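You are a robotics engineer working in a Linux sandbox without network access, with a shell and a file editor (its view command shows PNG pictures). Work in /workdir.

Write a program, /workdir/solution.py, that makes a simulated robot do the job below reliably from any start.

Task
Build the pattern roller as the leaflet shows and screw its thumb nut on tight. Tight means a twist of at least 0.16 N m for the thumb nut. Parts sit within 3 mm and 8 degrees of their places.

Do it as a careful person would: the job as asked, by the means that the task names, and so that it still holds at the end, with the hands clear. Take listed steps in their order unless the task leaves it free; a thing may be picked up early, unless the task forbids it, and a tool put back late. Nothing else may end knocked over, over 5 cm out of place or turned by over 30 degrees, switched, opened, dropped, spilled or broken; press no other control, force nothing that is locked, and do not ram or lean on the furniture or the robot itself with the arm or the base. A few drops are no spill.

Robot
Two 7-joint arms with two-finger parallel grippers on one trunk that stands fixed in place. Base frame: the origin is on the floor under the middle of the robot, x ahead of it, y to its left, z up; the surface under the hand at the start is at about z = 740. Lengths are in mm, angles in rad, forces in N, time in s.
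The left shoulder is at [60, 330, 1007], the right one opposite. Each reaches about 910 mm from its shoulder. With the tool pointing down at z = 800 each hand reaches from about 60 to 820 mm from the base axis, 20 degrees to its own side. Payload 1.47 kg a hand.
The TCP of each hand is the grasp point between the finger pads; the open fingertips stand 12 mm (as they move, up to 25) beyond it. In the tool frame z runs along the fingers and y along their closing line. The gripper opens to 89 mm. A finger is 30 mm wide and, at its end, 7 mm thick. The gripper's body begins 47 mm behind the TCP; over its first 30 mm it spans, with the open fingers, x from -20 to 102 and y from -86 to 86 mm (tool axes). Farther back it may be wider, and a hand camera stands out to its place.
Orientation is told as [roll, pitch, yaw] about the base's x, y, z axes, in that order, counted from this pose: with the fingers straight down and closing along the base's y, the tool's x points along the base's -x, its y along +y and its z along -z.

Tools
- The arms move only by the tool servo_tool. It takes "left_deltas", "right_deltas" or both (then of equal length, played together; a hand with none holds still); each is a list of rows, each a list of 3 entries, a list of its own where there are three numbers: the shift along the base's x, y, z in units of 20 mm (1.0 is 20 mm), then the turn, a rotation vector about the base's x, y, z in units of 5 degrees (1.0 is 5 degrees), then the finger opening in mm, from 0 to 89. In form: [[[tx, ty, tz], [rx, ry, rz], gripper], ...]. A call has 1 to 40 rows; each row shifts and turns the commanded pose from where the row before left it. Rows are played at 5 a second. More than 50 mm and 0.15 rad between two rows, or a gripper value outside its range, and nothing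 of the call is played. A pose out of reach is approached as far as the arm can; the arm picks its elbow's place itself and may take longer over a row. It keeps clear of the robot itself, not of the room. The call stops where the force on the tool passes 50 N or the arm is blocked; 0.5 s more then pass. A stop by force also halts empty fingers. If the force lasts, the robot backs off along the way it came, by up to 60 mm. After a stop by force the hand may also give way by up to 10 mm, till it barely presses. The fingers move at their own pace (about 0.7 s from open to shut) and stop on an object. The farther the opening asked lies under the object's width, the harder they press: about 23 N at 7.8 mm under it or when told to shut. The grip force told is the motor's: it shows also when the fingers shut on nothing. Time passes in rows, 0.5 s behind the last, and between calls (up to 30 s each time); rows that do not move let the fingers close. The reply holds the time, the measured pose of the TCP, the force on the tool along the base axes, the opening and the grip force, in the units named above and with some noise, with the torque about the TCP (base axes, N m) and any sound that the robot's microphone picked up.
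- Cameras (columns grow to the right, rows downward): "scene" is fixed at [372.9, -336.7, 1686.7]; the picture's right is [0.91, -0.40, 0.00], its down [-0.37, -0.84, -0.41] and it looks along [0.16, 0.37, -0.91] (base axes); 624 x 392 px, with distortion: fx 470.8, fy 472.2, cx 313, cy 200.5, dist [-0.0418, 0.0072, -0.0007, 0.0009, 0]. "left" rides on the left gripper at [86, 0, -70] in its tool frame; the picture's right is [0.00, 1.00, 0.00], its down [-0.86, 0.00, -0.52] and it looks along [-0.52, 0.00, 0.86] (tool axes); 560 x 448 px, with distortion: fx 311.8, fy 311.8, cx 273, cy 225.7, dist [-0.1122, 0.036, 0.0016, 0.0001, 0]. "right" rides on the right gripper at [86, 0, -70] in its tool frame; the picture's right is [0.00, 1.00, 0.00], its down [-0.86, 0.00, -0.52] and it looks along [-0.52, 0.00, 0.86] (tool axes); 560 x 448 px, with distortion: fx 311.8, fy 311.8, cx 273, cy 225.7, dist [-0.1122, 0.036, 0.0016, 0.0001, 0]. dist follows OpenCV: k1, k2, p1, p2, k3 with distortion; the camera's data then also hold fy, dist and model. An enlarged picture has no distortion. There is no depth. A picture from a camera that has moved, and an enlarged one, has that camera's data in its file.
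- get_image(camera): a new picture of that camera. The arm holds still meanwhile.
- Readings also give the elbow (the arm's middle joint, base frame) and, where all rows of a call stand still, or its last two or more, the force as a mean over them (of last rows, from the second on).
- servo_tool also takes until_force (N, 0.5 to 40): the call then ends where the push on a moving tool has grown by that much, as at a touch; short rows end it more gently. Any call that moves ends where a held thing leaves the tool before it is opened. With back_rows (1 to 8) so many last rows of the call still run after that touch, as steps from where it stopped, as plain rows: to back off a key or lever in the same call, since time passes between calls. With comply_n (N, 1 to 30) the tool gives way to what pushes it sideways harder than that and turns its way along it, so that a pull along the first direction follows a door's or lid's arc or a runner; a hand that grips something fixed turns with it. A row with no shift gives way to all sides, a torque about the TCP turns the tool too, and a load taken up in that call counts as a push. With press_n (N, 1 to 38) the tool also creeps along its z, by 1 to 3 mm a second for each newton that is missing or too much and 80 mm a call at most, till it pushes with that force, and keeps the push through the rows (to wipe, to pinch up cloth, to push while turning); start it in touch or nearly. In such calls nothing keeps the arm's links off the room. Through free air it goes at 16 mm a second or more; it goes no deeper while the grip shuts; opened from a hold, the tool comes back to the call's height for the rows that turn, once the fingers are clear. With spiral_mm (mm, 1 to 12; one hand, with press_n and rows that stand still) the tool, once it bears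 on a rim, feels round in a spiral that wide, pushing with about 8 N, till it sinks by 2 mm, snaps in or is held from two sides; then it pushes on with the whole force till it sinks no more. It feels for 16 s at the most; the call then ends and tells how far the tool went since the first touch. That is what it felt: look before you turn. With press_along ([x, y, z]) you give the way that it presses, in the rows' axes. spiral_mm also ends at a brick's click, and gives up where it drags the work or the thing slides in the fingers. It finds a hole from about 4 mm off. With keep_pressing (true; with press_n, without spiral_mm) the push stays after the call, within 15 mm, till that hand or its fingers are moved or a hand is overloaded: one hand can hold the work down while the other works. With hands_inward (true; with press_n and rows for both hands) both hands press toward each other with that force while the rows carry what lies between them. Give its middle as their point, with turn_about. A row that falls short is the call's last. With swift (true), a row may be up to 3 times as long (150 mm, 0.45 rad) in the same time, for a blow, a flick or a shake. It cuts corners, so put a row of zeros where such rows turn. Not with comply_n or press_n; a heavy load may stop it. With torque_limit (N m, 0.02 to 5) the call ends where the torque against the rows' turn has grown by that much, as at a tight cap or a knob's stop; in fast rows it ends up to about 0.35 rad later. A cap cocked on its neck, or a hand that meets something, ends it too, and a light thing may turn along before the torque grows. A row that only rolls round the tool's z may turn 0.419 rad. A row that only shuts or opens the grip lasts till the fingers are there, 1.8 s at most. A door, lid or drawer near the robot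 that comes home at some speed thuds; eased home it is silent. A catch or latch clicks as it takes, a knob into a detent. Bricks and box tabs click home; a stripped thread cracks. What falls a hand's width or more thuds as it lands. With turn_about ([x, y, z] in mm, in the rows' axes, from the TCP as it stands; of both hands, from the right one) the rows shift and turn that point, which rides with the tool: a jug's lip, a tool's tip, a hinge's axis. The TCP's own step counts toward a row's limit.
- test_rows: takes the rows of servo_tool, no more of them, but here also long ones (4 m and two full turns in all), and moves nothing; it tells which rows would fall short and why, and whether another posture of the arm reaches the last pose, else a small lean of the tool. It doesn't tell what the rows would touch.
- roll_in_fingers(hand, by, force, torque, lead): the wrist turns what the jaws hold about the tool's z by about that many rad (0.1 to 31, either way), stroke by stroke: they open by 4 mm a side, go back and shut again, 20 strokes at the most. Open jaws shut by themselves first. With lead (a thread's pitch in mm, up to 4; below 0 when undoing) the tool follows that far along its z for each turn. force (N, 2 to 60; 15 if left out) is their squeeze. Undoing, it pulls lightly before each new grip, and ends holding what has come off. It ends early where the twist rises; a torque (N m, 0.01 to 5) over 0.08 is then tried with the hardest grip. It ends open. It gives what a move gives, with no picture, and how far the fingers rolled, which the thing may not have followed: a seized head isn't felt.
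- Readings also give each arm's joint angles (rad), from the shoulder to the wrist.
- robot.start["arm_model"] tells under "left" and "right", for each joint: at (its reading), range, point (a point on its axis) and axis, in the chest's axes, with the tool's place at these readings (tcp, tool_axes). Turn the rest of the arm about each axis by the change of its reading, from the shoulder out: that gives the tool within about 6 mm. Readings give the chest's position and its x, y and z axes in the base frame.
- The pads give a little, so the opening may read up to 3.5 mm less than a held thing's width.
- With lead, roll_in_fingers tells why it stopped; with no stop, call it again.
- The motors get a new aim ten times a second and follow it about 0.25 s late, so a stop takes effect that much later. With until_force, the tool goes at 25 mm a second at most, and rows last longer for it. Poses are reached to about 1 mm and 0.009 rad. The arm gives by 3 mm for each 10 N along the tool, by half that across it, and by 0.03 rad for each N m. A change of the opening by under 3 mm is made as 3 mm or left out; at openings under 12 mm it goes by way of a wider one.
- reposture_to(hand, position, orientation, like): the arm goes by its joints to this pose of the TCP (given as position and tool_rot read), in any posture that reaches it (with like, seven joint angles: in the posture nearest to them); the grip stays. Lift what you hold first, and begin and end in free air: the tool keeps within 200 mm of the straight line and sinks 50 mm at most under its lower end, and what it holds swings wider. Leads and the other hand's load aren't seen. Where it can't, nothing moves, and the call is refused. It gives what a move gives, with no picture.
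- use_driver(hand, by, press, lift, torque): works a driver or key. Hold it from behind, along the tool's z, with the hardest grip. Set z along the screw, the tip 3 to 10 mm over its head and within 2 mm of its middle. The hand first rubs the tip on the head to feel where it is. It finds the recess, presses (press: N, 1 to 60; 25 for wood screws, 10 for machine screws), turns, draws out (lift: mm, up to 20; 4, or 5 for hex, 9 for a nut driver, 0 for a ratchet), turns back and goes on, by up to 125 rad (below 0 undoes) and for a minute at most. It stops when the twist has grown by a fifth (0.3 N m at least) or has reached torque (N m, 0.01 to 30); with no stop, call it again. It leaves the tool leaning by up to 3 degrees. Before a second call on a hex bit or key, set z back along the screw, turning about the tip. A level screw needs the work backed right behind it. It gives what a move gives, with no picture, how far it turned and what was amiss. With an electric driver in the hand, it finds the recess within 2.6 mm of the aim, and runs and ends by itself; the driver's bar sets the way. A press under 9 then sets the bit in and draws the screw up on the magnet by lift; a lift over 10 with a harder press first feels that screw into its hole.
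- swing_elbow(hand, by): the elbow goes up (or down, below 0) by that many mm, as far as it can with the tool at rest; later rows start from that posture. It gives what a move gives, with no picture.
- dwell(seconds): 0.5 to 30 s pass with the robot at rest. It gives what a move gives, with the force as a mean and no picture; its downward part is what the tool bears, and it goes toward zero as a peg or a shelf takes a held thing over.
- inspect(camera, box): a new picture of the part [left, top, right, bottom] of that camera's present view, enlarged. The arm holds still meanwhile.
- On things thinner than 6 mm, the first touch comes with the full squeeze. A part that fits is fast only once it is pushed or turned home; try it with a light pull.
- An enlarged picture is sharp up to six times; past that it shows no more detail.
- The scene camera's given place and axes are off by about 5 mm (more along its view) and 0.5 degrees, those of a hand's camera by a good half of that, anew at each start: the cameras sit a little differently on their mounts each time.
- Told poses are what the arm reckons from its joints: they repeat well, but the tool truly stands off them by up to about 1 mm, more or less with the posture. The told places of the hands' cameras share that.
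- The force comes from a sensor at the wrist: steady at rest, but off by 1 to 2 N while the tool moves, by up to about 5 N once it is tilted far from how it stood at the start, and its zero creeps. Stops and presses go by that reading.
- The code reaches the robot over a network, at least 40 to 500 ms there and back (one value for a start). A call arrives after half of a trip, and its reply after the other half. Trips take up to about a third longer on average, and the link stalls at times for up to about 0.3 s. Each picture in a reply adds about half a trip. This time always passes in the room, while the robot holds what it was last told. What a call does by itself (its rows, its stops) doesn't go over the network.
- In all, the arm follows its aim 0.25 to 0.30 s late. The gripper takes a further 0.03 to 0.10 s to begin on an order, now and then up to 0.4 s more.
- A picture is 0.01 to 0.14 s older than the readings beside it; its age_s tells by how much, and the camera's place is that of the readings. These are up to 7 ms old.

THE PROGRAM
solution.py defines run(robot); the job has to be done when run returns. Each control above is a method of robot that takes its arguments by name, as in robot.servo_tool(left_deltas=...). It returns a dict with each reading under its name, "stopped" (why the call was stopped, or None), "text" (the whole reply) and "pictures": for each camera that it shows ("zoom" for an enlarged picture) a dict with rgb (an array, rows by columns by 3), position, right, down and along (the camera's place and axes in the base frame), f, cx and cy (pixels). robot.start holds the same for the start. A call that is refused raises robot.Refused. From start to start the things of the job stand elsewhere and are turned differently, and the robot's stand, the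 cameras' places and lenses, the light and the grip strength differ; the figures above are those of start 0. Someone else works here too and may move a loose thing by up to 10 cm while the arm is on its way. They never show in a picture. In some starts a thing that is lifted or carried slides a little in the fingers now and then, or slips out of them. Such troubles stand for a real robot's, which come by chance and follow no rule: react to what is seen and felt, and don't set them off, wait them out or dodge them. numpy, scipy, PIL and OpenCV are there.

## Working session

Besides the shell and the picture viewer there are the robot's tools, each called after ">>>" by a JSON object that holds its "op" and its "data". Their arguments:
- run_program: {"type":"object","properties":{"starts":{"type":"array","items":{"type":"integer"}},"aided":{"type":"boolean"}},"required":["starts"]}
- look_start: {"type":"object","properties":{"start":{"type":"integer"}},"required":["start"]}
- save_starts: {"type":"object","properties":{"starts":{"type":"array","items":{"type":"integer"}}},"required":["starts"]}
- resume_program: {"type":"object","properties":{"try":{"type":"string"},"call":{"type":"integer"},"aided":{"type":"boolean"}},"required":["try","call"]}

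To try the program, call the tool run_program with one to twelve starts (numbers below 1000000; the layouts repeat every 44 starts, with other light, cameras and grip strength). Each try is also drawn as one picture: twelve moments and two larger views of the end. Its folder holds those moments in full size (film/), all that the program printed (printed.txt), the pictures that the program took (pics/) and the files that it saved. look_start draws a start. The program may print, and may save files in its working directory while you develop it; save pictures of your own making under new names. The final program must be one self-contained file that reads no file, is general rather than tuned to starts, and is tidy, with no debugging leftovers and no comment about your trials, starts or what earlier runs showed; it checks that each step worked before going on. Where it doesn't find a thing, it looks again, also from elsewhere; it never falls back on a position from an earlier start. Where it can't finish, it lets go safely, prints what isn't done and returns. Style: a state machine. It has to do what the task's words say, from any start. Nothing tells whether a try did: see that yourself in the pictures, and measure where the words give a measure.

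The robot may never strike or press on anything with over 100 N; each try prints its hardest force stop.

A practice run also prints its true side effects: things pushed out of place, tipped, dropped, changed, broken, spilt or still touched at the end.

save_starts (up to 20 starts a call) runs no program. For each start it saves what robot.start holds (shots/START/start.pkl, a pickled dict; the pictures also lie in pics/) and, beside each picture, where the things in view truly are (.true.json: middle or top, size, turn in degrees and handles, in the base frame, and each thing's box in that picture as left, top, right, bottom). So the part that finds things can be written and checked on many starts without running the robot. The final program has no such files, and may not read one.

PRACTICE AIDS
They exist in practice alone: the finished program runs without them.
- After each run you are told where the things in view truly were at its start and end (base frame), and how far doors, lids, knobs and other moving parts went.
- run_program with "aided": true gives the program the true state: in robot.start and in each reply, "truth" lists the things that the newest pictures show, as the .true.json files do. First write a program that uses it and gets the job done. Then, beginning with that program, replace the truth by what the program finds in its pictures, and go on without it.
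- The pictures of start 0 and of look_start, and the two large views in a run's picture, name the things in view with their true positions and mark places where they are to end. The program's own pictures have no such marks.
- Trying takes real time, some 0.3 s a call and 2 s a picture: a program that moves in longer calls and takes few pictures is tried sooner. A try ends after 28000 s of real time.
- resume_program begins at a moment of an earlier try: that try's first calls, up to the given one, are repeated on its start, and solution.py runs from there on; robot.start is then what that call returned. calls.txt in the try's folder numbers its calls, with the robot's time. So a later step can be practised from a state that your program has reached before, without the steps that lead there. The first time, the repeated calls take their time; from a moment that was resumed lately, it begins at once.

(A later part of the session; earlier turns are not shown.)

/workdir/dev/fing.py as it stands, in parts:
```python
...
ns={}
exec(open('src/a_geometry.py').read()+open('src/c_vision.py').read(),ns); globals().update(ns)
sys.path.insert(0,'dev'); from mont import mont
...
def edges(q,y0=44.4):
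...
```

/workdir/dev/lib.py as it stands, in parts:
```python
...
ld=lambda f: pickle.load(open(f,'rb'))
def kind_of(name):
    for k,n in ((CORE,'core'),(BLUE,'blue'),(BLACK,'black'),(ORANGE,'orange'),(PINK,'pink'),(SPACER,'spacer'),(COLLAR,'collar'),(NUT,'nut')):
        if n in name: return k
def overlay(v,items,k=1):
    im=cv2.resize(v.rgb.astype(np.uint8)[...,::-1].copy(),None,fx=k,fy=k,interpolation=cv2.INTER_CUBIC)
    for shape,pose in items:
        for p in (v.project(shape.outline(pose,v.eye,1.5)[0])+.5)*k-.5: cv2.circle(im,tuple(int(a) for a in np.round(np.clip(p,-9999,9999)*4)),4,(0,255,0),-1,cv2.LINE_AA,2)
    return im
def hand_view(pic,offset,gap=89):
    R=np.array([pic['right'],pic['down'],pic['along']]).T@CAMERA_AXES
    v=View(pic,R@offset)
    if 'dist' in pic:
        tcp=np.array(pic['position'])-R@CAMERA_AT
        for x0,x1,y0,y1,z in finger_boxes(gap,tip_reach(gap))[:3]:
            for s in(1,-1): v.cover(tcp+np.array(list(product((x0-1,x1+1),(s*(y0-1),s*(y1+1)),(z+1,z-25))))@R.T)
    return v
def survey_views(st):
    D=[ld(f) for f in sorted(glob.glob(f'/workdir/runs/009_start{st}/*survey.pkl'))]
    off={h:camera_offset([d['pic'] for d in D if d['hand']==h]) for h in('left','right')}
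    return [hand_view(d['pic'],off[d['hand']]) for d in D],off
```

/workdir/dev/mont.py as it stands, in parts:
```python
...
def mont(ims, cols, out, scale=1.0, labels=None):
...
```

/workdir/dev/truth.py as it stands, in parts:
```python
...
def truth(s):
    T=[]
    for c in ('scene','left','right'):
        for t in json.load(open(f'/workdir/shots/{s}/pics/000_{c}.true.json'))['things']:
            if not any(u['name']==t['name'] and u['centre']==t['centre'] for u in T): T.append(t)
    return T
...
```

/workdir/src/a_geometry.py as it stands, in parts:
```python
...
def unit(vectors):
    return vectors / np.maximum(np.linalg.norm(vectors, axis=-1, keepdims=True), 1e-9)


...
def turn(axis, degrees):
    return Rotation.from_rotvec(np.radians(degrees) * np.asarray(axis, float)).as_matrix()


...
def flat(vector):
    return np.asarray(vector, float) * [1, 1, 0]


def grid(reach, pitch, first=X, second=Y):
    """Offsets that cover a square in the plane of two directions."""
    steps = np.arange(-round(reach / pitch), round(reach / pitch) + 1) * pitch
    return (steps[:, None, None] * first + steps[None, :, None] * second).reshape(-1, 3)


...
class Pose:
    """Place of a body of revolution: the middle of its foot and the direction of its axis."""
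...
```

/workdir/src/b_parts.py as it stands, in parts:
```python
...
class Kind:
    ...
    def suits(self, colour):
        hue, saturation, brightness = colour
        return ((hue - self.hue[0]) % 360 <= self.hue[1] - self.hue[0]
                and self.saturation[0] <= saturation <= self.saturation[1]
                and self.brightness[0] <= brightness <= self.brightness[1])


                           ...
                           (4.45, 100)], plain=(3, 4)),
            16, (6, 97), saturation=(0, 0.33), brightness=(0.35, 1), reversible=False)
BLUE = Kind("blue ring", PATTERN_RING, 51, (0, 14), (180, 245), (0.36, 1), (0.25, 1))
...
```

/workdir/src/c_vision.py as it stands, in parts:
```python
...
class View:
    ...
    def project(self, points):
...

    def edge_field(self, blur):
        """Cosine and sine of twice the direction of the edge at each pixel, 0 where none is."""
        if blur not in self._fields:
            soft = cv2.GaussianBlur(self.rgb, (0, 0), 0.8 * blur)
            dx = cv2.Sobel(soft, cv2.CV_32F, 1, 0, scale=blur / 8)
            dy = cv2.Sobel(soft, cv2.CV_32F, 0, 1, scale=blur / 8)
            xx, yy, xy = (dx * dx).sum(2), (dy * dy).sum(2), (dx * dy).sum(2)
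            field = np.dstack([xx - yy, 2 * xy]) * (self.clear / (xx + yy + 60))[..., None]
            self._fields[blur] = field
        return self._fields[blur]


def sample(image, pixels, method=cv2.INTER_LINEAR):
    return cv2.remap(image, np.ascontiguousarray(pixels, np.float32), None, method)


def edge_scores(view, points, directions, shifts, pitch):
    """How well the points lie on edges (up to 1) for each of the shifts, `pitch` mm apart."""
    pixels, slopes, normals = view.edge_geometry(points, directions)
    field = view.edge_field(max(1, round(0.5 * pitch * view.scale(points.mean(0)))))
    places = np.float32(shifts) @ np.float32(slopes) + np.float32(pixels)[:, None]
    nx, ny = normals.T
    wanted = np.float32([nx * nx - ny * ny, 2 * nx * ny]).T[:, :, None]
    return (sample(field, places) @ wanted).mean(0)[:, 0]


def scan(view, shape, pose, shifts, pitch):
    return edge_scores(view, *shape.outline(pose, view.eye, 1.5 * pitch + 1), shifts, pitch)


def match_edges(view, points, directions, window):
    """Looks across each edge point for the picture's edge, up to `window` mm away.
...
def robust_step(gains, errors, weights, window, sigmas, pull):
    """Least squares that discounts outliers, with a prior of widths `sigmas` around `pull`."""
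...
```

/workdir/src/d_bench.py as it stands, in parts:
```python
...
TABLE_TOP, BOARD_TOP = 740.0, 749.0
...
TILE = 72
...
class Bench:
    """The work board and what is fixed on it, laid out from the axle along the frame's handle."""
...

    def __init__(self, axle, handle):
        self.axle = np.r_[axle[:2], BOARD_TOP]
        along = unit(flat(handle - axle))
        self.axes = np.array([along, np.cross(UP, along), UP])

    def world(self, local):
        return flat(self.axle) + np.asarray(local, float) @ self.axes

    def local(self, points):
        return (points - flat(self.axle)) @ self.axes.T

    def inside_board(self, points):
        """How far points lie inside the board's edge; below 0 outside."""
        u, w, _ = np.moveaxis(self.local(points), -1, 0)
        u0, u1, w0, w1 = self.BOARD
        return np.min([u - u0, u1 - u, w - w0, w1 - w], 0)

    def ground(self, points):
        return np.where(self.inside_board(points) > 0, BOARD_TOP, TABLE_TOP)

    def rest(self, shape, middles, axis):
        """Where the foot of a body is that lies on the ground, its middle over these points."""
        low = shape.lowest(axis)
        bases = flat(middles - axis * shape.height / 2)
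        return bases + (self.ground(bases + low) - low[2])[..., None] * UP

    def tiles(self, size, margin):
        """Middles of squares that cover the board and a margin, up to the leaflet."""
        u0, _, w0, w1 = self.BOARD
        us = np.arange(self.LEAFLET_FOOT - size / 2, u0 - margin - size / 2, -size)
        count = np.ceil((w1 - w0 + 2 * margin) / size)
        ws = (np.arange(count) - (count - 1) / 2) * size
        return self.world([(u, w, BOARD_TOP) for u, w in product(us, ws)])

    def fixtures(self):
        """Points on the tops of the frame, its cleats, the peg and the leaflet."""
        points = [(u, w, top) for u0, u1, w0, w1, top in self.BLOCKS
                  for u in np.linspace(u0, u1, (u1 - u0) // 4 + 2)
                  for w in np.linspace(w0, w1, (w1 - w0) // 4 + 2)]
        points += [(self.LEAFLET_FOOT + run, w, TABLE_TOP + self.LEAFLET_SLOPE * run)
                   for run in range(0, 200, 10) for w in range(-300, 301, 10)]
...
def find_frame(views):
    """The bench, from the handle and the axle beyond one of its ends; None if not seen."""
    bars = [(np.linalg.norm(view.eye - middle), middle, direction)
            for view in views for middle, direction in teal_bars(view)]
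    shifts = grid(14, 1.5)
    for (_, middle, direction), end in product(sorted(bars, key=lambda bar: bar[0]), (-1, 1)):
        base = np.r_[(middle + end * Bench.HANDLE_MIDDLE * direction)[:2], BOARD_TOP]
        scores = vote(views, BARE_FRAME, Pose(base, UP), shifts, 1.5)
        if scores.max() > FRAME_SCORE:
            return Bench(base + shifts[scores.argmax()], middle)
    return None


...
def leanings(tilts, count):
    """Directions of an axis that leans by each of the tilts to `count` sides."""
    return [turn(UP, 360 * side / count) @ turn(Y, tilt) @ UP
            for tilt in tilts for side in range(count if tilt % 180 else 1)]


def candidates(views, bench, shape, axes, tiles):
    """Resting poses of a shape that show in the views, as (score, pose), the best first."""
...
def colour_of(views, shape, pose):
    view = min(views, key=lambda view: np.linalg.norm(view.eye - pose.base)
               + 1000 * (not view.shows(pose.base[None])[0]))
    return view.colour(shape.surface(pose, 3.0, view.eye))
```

```bash
cd /workdir && python3 - <<'E'
s=open('src/d_bench.py').read()
s=s.replace('''    def __init__(self, axle, handle):
        self.axle = np.r_[axle[:2], BOARD_TOP]
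        along = unit(flat(handle - axle))
        self.axes = np.array([along, np.cross(UP, along), UP])

    def world(self, local):
        return flat(self.axle) + np.asarray(local, float) @ self.axes

    def local(self, points):
        return (points - flat(self.axle)) @ self.axes.T

    def inside_board(self, points):
        """How far points lie inside the board's edge; below 0 outside."""
        u, w, _ = np.moveaxis(self.local(points), -1, 0)
        u0, u1, w0, w1 = self.BOARD
        return np.min([u - u0, u1 - u, w - w0, w1 - w], 0)

    def ground(self, points):
        return np.where(self.inside_board(points) > 0, BOARD_TOP, TABLE_TOP)
''','''    def __init__(self, axle, handle):
        self.axle = np.r_[axle[:2], BOARD_TOP]
        self.origin = flat(axle)
        along = unit(flat(handle - axle))
        self.axes = np.array([along, np.cross(UP, along), UP])

    def world(self, local):
        return self.origin + np.asarray(local, float) @ self.axes

    def local(self, points):
        return (points - self.origin) @ self.axes.T

    def align(self, views):
        """Fits the board's place and turn to its edges."""
        u0, u1, w0, w1 = self.BOARD
        corners = np.array([(u, w, BOARD_TOP) for u, w in ((u0, w0), (u1, w0), (u1, w1), (u0, w1))])
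        sides = np.roll(corners, -1, 0) - corners
        share = np.linspace(0.05, 0.95, 25)[:, None, None]
        for window in (7, 5, 4, 3, 3):
            points = self.world(corners + share * sides).reshape(-1, 3)
            directions = np.tile(unit(sides) @ self.axes, (len(share), 1))
            rows = []
            for view in views:
                errors, gains, weights = match_edges(view, points, directions, window)
                outward = np.cross(directions, UP)
                sharp = ((view.eye - points) * outward).sum(1) < 20
                rows.append((np.c_[gains[:, :2], np.cross(points - self.origin, gains)[:, 2]],
                             errors, weights * sharp))
            step = robust_step(*map(np.concatenate, zip(*rows)), window, (2, 2, 0.03), np.zeros(3))
            self.origin = self.origin + [step[0], step[1], 0]
            self.axes = self.axes @ turn(UP, np.degrees(step[2])).T

    def inside_board(self, points):
        """How far points lie inside the board's edge; below 0 outside."""
        u, w, _ = np.moveaxis(self.local(points), -1, 0)
        u0, u1, w0, w1 = self.BOARD
        return np.min([u - u0, u1 - u, w - w0, w1 - w], 0)

    def ground(self, points):
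        return np.where(self.inside_board(points) > 0, BOARD_TOP, TABLE_TOP)
''')
s=s.replace('''            return Bench(base + shifts[scores.argmax()], middle)
''','''            bench = Bench(base + shifts[scores.argmax()], middle)
            bench.align(views)
            return bench
''')
s+='''
def resting_axes(kind):
    """The ways a part may lean, lie or stand on its head."""
    if kind is CORE:
        return leanings((95,), 48) + leanings((20, 88, 102), 24) + [-UP]
    return leanings((20, 35, 50, 90), 12) + ([] if kind.reversible else leanings((135, 180), 12))


def locate(view, kind, bench, guess):
    """The pose of a resting part in a close view, with the share of its outline found."""
    shape, pitch = kind.shape, 1.2
    middles = guess.at(shape.height / 2) + grid(12, pitch)
    trials = []
    for axis in [guess.axis, UP, *resting_axes(kind)]:
        bases = bench.rest(shape, middles, axis)
        central = Pose(bases[len(bases) // 2], axis)
        scores = scan(view, shape, central, bases - central.base, pitch)
        trials.append((scores.max(), Pose(bases[scores.argmax()], axis)))
    trials.sort(key=lambda trial: -trial[0])
    pose, found = max((fit(view, shape, pose, (4, 4, 3), 12) for _, pose in trials[:4]),
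                      key=lambda result: result[1])
    if kind.reversible and pose.axis[2] < 0:
        pose = Pose(pose.at(shape.height), -pose.axis)
    level = min((TABLE_TOP, BOARD_TOP), key=lambda top: abs(top - pose.base[2]))
    if pose.tilt < 6 and abs(pose.base[2] - level) < 4.5:
        ray = pose.at(shape.height / 2) - view.eye
        base = pose.at(shape.height / 2) + ray * (level - pose.base[2]) / ray[2]
        pose, found = fit(view, shape, Pose(np.r_[base[:2], level], UP), (3, 3, 0.01), 0.01)
    if not kind.suits(colour_of([view], shape, pose)):
        found = 0.0
    return pose, found

'''
open('src/d_bench.py','w').write(s)
E
cat > dev/t2.py <<'E'
import sys; sys.path.insert(0,'dev')
from lib import *
ims=[];lab=[]
for st in (1,2,5,7,9,15,26,28,30,33):
    T=ld(f'runs/009_start{st}/truth.pk'); V,off=survey_views(st); b=find_frame(V)
    bd=[t for t in T if 'board' in t['name']]
    print('==',st,b.origin[:2]-(np.array(bd[0]['centre'][:2])-[70,0] if bd else 0),'yaw',np.degrees(b.axes[0,1]).round(2))
    for f in sorted(glob.glob(f'runs/009_start{st}/*look*.pkl')):
        d=ld(f); k=kind_of(f); v=hand_view(d['pic'],off[d['hand']]); t=min(T,key=lambda t:np.linalg.norm(t['centre']-d['P']))
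        t0=time.time(); p,q=locate(v,k,b,Pose(np.r_[d['P'][:2]+[2,-2],749],UP)); m=p.at(k.shape.height/2)
        print('  ',f.split('/')[-1][4:-4],f'q {q:.2f} err',m-t['centre'],f"tilt {p.tilt:.0f}/{t['tilt']}",p.axis,colour_of([v],k.shape,p),f'{time.time()-t0:.1f}s')
        if t['tilt'] and 'look_' in f: ims.append(overlay(v,[(k.shape,p)])); lab.append(st)
    for t in T:
        k=kind_of(t['name'])
        if k and t['tilt']:
            t0=time.time(); C=candidates(V,b,k.shape,resting_axes(k),b.tiles(TILE,110)); keep=[]
            for sc,p in C:
                if all(np.linalg.norm(p.at(k.shape.height/2)-q.at(k.shape.height/2))>20 for _,q in keep): keep.append((sc,p))
                if len(keep)>5: break
            o=[]
            for sc,p in keep:
                m=p.at(k.shape.height/2); u=min(T,key=lambda t:np.linalg.norm(np.array(t['centre'][:2])-m[:2])); dd=np.linalg.norm(np.array(u['centre'][:2])-m[:2]); kk=kind_of(u['name'])
                o.append(f"{sc:.2f} {(kk.name[:6] if kk else 'x') if dd<30 else '-'}{'^' if u['tilt'] and dd<30 else ''}({dd:.0f}) t{p.tilt:.0f} {'ok' if k.suits(colour_of(V,k.shape,p)) else 'no'}")
            print('   bank',k.name,t['tilt'],f'{time.time()-t0:.0f}s',' | '.join(o))
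mont(ims,5,'view/m1.png',.65,lab)
E
python3 dev/t2.py
```

```text
== 1 [-0.81  1.86] yaw -0.02
   look_core q 0.84 err [-0.48 -1.57 -0.41] tilt 95/95 [-1.    0.01 -0.09] [44.21  0.12  0.73] 0.4s
   look2_core q 0.84 err [-0.47 -1.73  0.11] tilt 95/95 [-1.    0.01 -0.09] [38.38  0.14  0.7 ] 0.4s
   look_black q 0.42 err [-0.61 -1.5  -0.  ] tilt 0/0 [0. 0. 1.] [24.46  0.04  0.26] 0.3s
   look_collar q 0.87 err [-1.01 -1.71  0.5 ] tilt 0/0 [-0.  0.  1.] [47.62  0.09  0.81] 0.3s
   look_nut q 0.83 err [-0.64 -1.71  0.  ] tilt 0/0 [-0.  0.  1.] [36.62  0.57  0.52] 0.3s
   bank core 95 73s 0.75 core^(1) t95 ok | 0.51 spacer(17) t20 ok | 0.48 spacer(16) t20 ok | 0.45 spacer(16) t20 ok | 0.45 -(42) t88 ok | 0.44 -(69) t102 ok
== 2 [ 1.3  -3.08] yaw 0.1
   look_black q 0.41 err [ 0.8  -1.69 -0.  ] tilt 0/0 [-0.  0.  1.] [325.36   0.07   0.26] 0.3s
   look_collar q 0.84 err [ 0.82 -1.28  0.5 ] tilt 0/0 [0. 0. 1.] [31.18  0.05  0.99] 0.3s
   look_nut q 0.80 err [ 0.75 -1.9   2.88] tilt 18/18 [-0.31  0.01  0.95] [27.91  0.66  0.56] 0.2s
   look2_nut q 0.85 err [-0.17 -2.44  2.96] tilt 18/18 [-0.31  0.01  0.95] [40.32  0.69  0.61] 0.2s
   look_core q 0.82 err [ 3.42  0.1  -0.  ] tilt 0/0 [0. 0. 1.] [32.03  0.12  0.36] 0.3s
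   look2_core q 0.75 err [ 3.36  0.62 -0.  ] tilt 0/0 [-0.  0.  1.] [23.4   0.13  0.74] 0.3s
   bank thumb nut 18 39s 0.74 thumb ^(2) t20 ok | 0.65 -(40) t90 ok | 0.63 spacer(7) t20 ok | 0.60 spacer(5) t20 ok | 0.53 spacer(8) t35 ok | 0.53 -(67) t90 ok
== 5 [0.27 0.1 ] yaw 0.02
   look_black q 0.42 err [-0.23  0.1  -0.  ] tilt 0/0 [0. 0. 1.] [208.23   0.08   0.23] 0.3s
   look_spacer q 0.87 err [ 0.33 -0.1   0.63] tilt 24/24 [-0.41 -0.    0.91] [33.19  0.43  0.56] 0.2s
   look2_spacer q 0.88 err [0.27 0.07 0.59] tilt 22/24 [-0.38 -0.01  0.93] [35.52  0.42  0.68] 0.2s
   look_collar q 0.86 err [0.02 0.27 0.5 ] tilt 0/0 [-0. -0.  1.] [145.26   0.04   0.83] 0.3s
   look_nut q 0.83 err [-0.1  -0.32  0.  ] tilt 0/0 [0. 0. 1.] [46.41  0.54  0.49] 0.3s
   look_core q 0.68 err [1.1  1.18 0.  ] tilt 0/0 [ 0. -0.  1.] [34.01  0.25  0.46] 0.5s
   look2_core q 0.46 err [1.24 1.29 0.  ] tilt 0/0 [-0. -0.  1.] [30.02  0.08  0.99] 0.4s
   bank spacer 24 27s 0.76 spacer^(2) t20 ok | 0.73 spacer(2) t20 ok | 0.72 spacer(2) t20 ok | 0.69 -(50) t90 ok | 0.68 -(102) t90 ok | 0.68 -(40) t90 ok
== 7 [ 0.9  -2.94] yaw 0.18
   look_core q 0.92 err [ 0.32 -1.6   0.  ] tilt 0/0 [-0.  0.  1.] [37.28  0.18  0.39] 0.5s
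   look2_core q 0.83 err [ 0.75 -1.78 -0.  ] tilt 0/0 [-0.  0.  1.] [35.25  0.15  0.74] 0.5s
   look_black q 0.46 err [ 0.01 -1.49 -0.  ] tilt 0/0 [ 0. -0.  1.] [328.62   0.03   0.28] 0.4s
   look_collar q 0.87 err [ 0.18 -1.55  0.5 ] tilt 0/0 [ 0. -0.  1.] [81.77  0.    1.  ] 0.3s
   look_nut q 0.83 err [ 0.57 -1.31  3.1 ] tilt 19/19 [-0.32  0.01  0.95] [27.45  0.67  0.62] 0.3s
   look2_nut q 0.86 err [-0.66 -1.47  2.69] tilt 19/19 [-0.33  0.    0.94] [35.34  0.68  0.68] 0.3s
   bank thumb nut 19 36s 0.77 thumb ^(0) t20 ok | 0.60 spacer(5) t20 ok | 0.58 spacer(5) t20 ok | 0.54 -(57) t90 ok | 0.53 -(110) t90 ok | 0.53 -(100) t90 ok
== 9 [-0.37  0.71] yaw -0.11
   look_black q 0.45 err [ 0.12  0.69 -0.  ] tilt 0/0 [ 0. -0.  1.] [276.64   0.06   0.21] 0.3s
   look_collar q 0.88 err [0.07 0.56 0.5 ] tilt 0/0 [-0. -0.  1.] [27.98  0.03  0.88] 0.3s
   look_nut q 0.83 err [0.09 0.85 0.  ] tilt 0/0 [-0.  0.  1.] [32.94  0.58  0.52] 0.3s
   look_core q 0.00 err [-0.58  0.97 -0.  ] tilt 0/0 [ 0. -0.  1.] [27.11  0.18  0.34] 0.4s
   look2_core q 0.76 err [-0.57  0.91 -0.  ] tilt 0/0 [-0. -0.  1.] [25.79  0.16  0.64] 0.4s
== 15 [0.76 1.91] yaw 0.02
   look_black q 0.48 err [ 0.76  1.45 -0.  ] tilt 0/0 [ 0. -0.  1.] [285.03   0.05   0.25] 0.3s
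   look_collar q 0.88 err [0.49 1.87 0.5 ] tilt 0/0 [0. 0. 1.] [32.67  0.04  0.93] 0.3s
   look_core q 0.00 err [ 0.98 -0.08 -0.  ] tilt 0/0 [-0. -0.  1.] [25.33  0.19  0.29] 0.4s
   look2_core q 0.77 err [ 0.41  0.45 -0.  ] tilt 0/0 [-0. -0.  1.] [21.61  0.12  0.7 ] 0.4s
   look_spacer q 0.85 err [ 0.12  0.05 -0.3 ] tilt 32/32 [-0.52 -0.    0.85] [28.29  0.48  0.56] 0.2s
   look2_spacer q 0.86 err [-0.27  0.32  0.2 ] tilt 31/32 [-0.52 -0.    0.85] [25.01  0.37  0.62] 0.2s
   look_nut q 0.84 err [0.66 0.4  0.  ] tilt 0/0 [-0.  0.  1.] [32.37  0.73  0.53] 0.3s
   bank spacer 32 28s 0.79 spacer(0) t20 ok | 0.74 spacer^(2) t35 ok | 0.67 spacer(2) t20 ok | 0.59 end co(4) t20 no | 0.56 thumb (4) t20 ok | 0.52 -(50) t90 ok
== 26 [ 1.33 -1.31] yaw 0.07
   look_core q 0.00 err [ 0.55 -0.57  0.  ] tilt 0/0 [-0.  0.  1.] [36.15  0.15  0.29] 0.4s
   look2_core q 0.63 err [ 0.83 -0.57 -0.  ] tilt 0/0 [-0.  0.  1.] [30.29  0.11  0.7 ] 0.4s
   look_black q 0.44 err [ 0.49 -0.9  -0.  ] tilt 0/0 [-0.  0.  1.] [256.61   0.06   0.26] 0.3s
   look_collar q 0.87 err [ 0.68 -0.69  0.5 ] tilt 0/0 [-0.  0.  1.] [49.67  0.02  0.79] 0.3s
   look_nut q 0.73 err [ 1.8  -0.71  1.  ] tilt 51/51 [-0.78  0.    0.63] [42.25  0.83  0.44] 0.3s
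   look2_nut q 0.73 err [ 0.68 -0.62  1.97] tilt 51/51 [-0.77 -0.    0.63] [30.75  0.59  0.43] 0.3s
   bank thumb nut 51 34s 0.57 spacer(7) t20 ok | 0.56 thumb ^(2) t50 ok | 0.54 spacer(7) t20 ok | 0.53 -(38) t90 ok | 0.52 -(53) t90 ok | 0.51 -(36) t90 ok
== 28 [0.34 1.59] yaw 0.18
   look_black q 0.39 err [-0.84  1.46 -0.  ] tilt 0/0 [ 0. -0.  1.] [312.4    0.03   0.22] 0.3s
   look_collar q 0.87 err [-0.96  1.52  0.5 ] tilt 0/0 [ 0. -0.  1.] [49.43  0.06  0.83] 0.2s
   look_nut q 0.84 err [-0.88  1.37  0.  ] tilt 0/0 [-0.  0.  1.] [40.56  0.63  0.53] 0.2s
   look_core q 0.00 err [0.54 0.65 0.  ] tilt 0/0 [-0. -0.  1.] [41.96  0.17  0.29] 0.3s
   look2_core q 0.71 err [ 0.24  0.25 -0.  ] tilt 0/0 [-0. -0.  1.] [38.78  0.14  0.7 ] 0.3s
   look_spacer q 0.75 err [ 1.28 -0.58  0.09] tilt 35/35 [-0.   -0.58  0.82] [30.86  0.53  0.51] 0.1s
   look2_spacer q 0.71 err [ 1.14 -0.04 -0.52] tilt 35/35 [ 0.   -0.57  0.82] [32.58  0.52  0.55] 0.2s
   bank spacer 35 23s 0.75 spacer(1) t20 ok | 0.64 -(35) t90 ok | 0.64 spacer(2) t20 ok | 0.64 -(68) t90 ok | 0.64 end co(2) t20 no | 0.63 -(102) t90 ok
== 30 [1.07 1.91] yaw -0.08
   look_core q 0.73 err [ 1.17  0.99 -0.  ] tilt 0/0 [-0.  0.  1.] [33.26  0.14  0.39] 0.4s
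   look2_core q 0.58 err [ 1.3   0.98 -0.  ] tilt 0/0 [-0.  0.  1.] [27.68  0.11  0.75] 0.4s
   look_black q 0.41 err [ 0.96  0.8  -0.  ] tilt 0/0 [0. 0. 1.] [271.51   0.05   0.26] 0.3s
   look_collar q 0.84 err [0.98 0.86 0.5 ] tilt 0/0 [-0.  0.  1.] [29.44  0.02  0.97] 0.3s
   look_nut q 0.30 err [ 10.66 -13.69   1.85] tilt 93/90 [-1.    0.01 -0.05] [31.37  0.43  0.48] 0.3s
   look2_nut q 0.29 err [-0.37  1.24 -2.69] tilt 34/90 [-0.56 -0.07  0.83] [26.67  0.72  0.58] 0.3s
   bank thumb nut 90 39s 0.59 spacer(5) t35 ok | 0.59 spacer(1) t20 ok | 0.55 spacer(1) t20 ok | 0.52 end co(7) t35 no | 0.49 -(62) t90 ok | 0.49 -(65) t90 ok
== 33 [-1.18  1.76] yaw 0.06
   look_spacer q 0.82 err [-1.31  1.22 -0.11] tilt 27/27 [-0.46 -0.    0.89] [31.24  0.57  0.75] 0.2s
   look2_spacer q 0.83 err [-1.15  1.58 -0.57] tilt 22/27 [-0.37 -0.01  0.93] [32.43  0.48  0.92] 0.2s
   look_black q 0.34 err [-1.05  1.85  0.  ] tilt 0/0 [-0.  0.  1.] [5.85 0.13 0.21] 0.3s
   look_collar q 0.83 err [-0.78  1.5   0.5 ] tilt 0/0 [ 0. -0.  1.] [37.49  0.12  0.95] 0.3s
   look_nut q 0.84 err [-0.78  1.38  0.  ] tilt 0/0 [-0.  0.  1.] [34.86  0.69  0.45] 0.3s
   look_core q 0.00 err [-0.01  0.47  0.  ] tilt 0/0 [ 0. -0.  1.] [37.34  0.21  0.29] 0.4s
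   look2_core q 0.72 err [-0.21  0.31 -0.  ] tilt 0/0 [ 0. -0.  1.] [34.27  0.16  0.73] 0.3s
   look_spacer q 0.79 err [ 0.46  0.03 -0.56] tilt 32/32 [ 0.   -0.53  0.85] [32.19  0.47  0.43] 0.2s
   look2_spacer q 0.80 err [ 0.47 -0.32  0.12] tilt 32/32 [ 0.   -0.53  0.85] [33.19  0.47  0.47] 0.2s
   bank spacer 27 23s 0.81 spacer^(3) t20 ok | 0.72 -(85) t90 ok | 0.69 -(73) t90 ok | 0.68 -(62) t90 ok | 0.68 -(33) t90 ok | 0.68 -(53) t90 ok
   bank spacer 32 22s 0.81 spacer^(3) t20 ok | 0.72 -(85) t90 ok | 0.69 -(73) t90 ok | 0.68 -(62) t90 ok | 0.68 -(33) t90 ok | 0.68 -(53) t90 ok
```

View /workdir/view/m1.png

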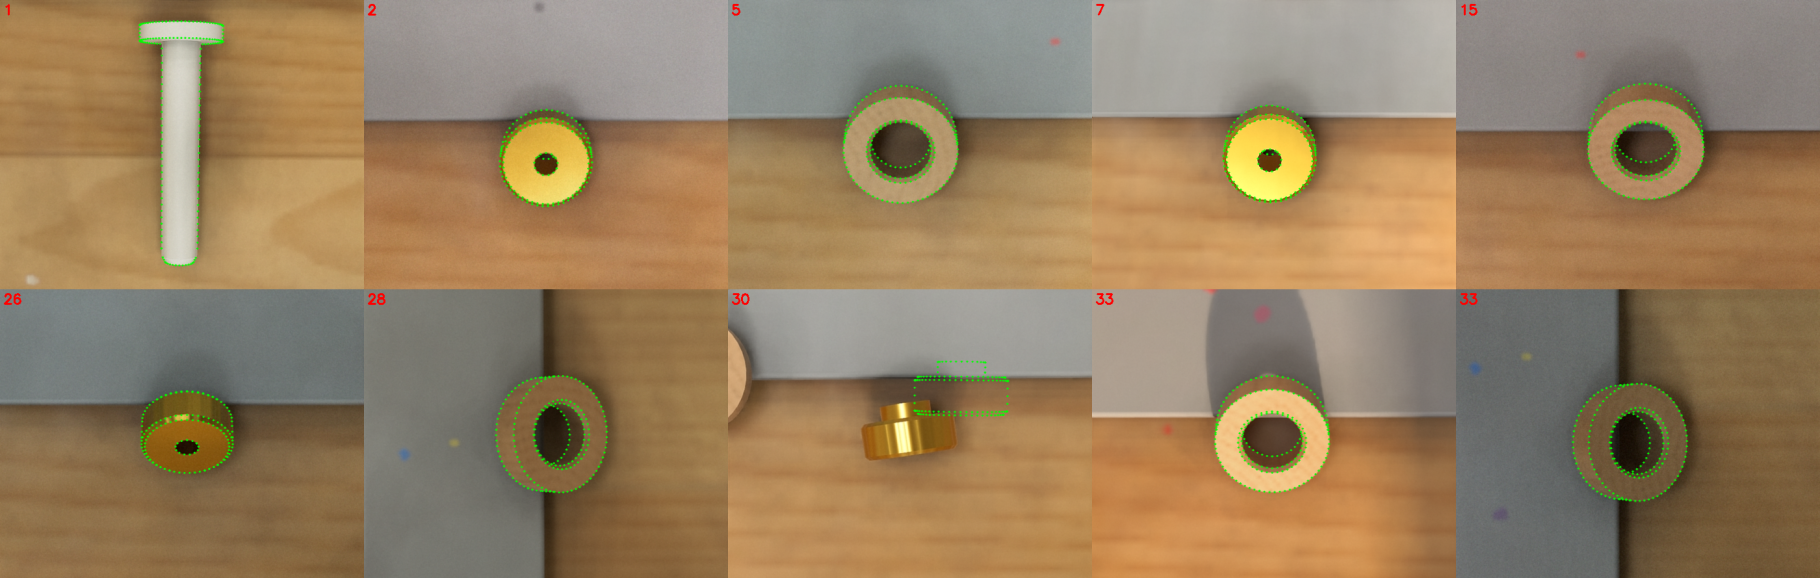

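```bash
cd /workdir && python3 - <<'E'
s=open('src/c_vision.py').read()
s=s.replace('''    wanted = np.float32([nx * nx - ny * ny, 2 * nx * ny]).T[:, :, None]
    return (sample(field, places) @ wanted).mean(0)[:, 0]
''','''    wanted = np.stack([nx * nx - ny * ny, 2 * nx * ny], 1)
    wanted *= even_weights(directions, slopes, normals)[:, None]
    return (sample(field, places) @ np.float32(wanted[:, :, None])).sum(0)[:, 0]
''')
s=s.replace('''def edge_scores(''','''def even_weights(directions, slopes, normals):
    """Weights that let all edge directions count alike, so that one straight edge earns little."""
    lengths = np.linalg.norm(np.einsum("ni,nij->nj", directions, slopes), axis=1)
    weights = lengths / (np.square(normals @ normals.T) @ lengths + 1e-9) ** 1.0
    return weights / weights.sum()


def edge_scores(''')
s=s.replace('''    def edge_field(self, blur):''','''    @cached_property
    def clutter(self):
        """High where edges of several directions meet, as on a small thing."""
        field = self.edge_field(1)
        return (cv2.GaussianBlur(np.linalg.norm(field, axis=2), (0, 0), 7)
                - np.linalg.norm(cv2.GaussianBlur(field, (0, 0), 7), axis=2))

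    def edge_field(self, blur):''')
open('src/c_vision.py','w').write(s)
s=open('src/b_parts.py').read()
s=s.replace("saturation=(0, 0.33), brightness=(0.35, 1), reversible","saturation=(0, 0.35), brightness=(0.2, 1), reversible")
open('src/b_parts.py','w').write(s)
E
cat > dev/t3.py <<'E'
import sys; sys.path.insert(0,'dev')
from lib import *
ims=[]
for st in (1,30,26,33,7,9):
    T=ld(f'runs/009_start{st}/truth.pk'); V,off=survey_views(st); b=find_frame(V)
    u=np.arange(235,-200,-2.); w=np.arange(430,-430,-2.); G=b.world(np.stack([u[:,None]+0*w,w+0*u[:,None],0*u[:,None]+0*w+755],-1))
    S=np.array([sample(v.clutter,v.project(G)) for v in V]); D=np.array([np.linalg.norm(G-v.eye,axis=2)+1000*(sample(v.clear,v.project(G),0)==0) for v in V])
    o=np.argsort(D,0)[:3]; m=np.median(np.take_along_axis(S,o,0),0)
    im=cv2.applyColorMap(np.uint8(np.clip(m*600,0,255)),cv2.COLORMAP_JET); ims.append(cv2.resize(im,None,fx=2,fy=2))
    print(st,[(kind_of(t['name']).name[:5],round(float(m[np.linalg.norm(G[...,:2]-t['centre'][:2],axis=2)<(55 if 'core' in t['name'] else 15)].max()),2)) for t in T if kind_of(t['name'])])
mont(ims,2,'view/m1.png',.8)
E
python3 dev/t3.py
```

```text
1 [('core', 0.59), ('blue ', 0.41), ('space', 0.54), ('black', 0.24), ('space', 0.49), ('orang', 0.43), ('space', 0.55), ('pink ', 0.41), ('end c', 0.51), ('thumb', 0.51)]
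30 [('core', 0.49), ('blue ', 0.41), ('space', 0.53), ('black', 0.3), ('space', 0.55), ('orang', 0.42), ('space', 0.54), ('pink ', 0.43), ('end c', 0.54), ('thumb', 0.63)]
26 [('core', 0.6), ('blue ', 0.42), ('space', 0.51), ('black', 0.27), ('space', 0.48), ('orang', 0.43), ('space', 0.51), ('pink ', 0.45), ('end c', 0.47), ('thumb', 0.4)]
33 [('core', 0.4), ('blue ', 0.35), ('space', 0.53), ('black', 0.25), ('space', 0.55), ('orang', 0.44), ('space', 0.43), ('pink ', 0.44), ('end c', 0.51), ('thumb', 0.53)]
7 [('core', 0.5), ('blue ', 0.39), ('space', 0.56), ('black', 0.27), ('space', 0.52), ('orang', 0.44), ('space', 0.54), ('pink ', 0.41), ('end c', 0.5), ('thumb', 0.45)]
9 [('core', 0.45), ('blue ', 0.43), ('space', 0.51), ('black', 0.3), ('space', 0.52), ('orang', 0.41), ('space', 0.5), ('pink ', 0.43), ('end c', 0.47), ('thumb', 0.54)]
```

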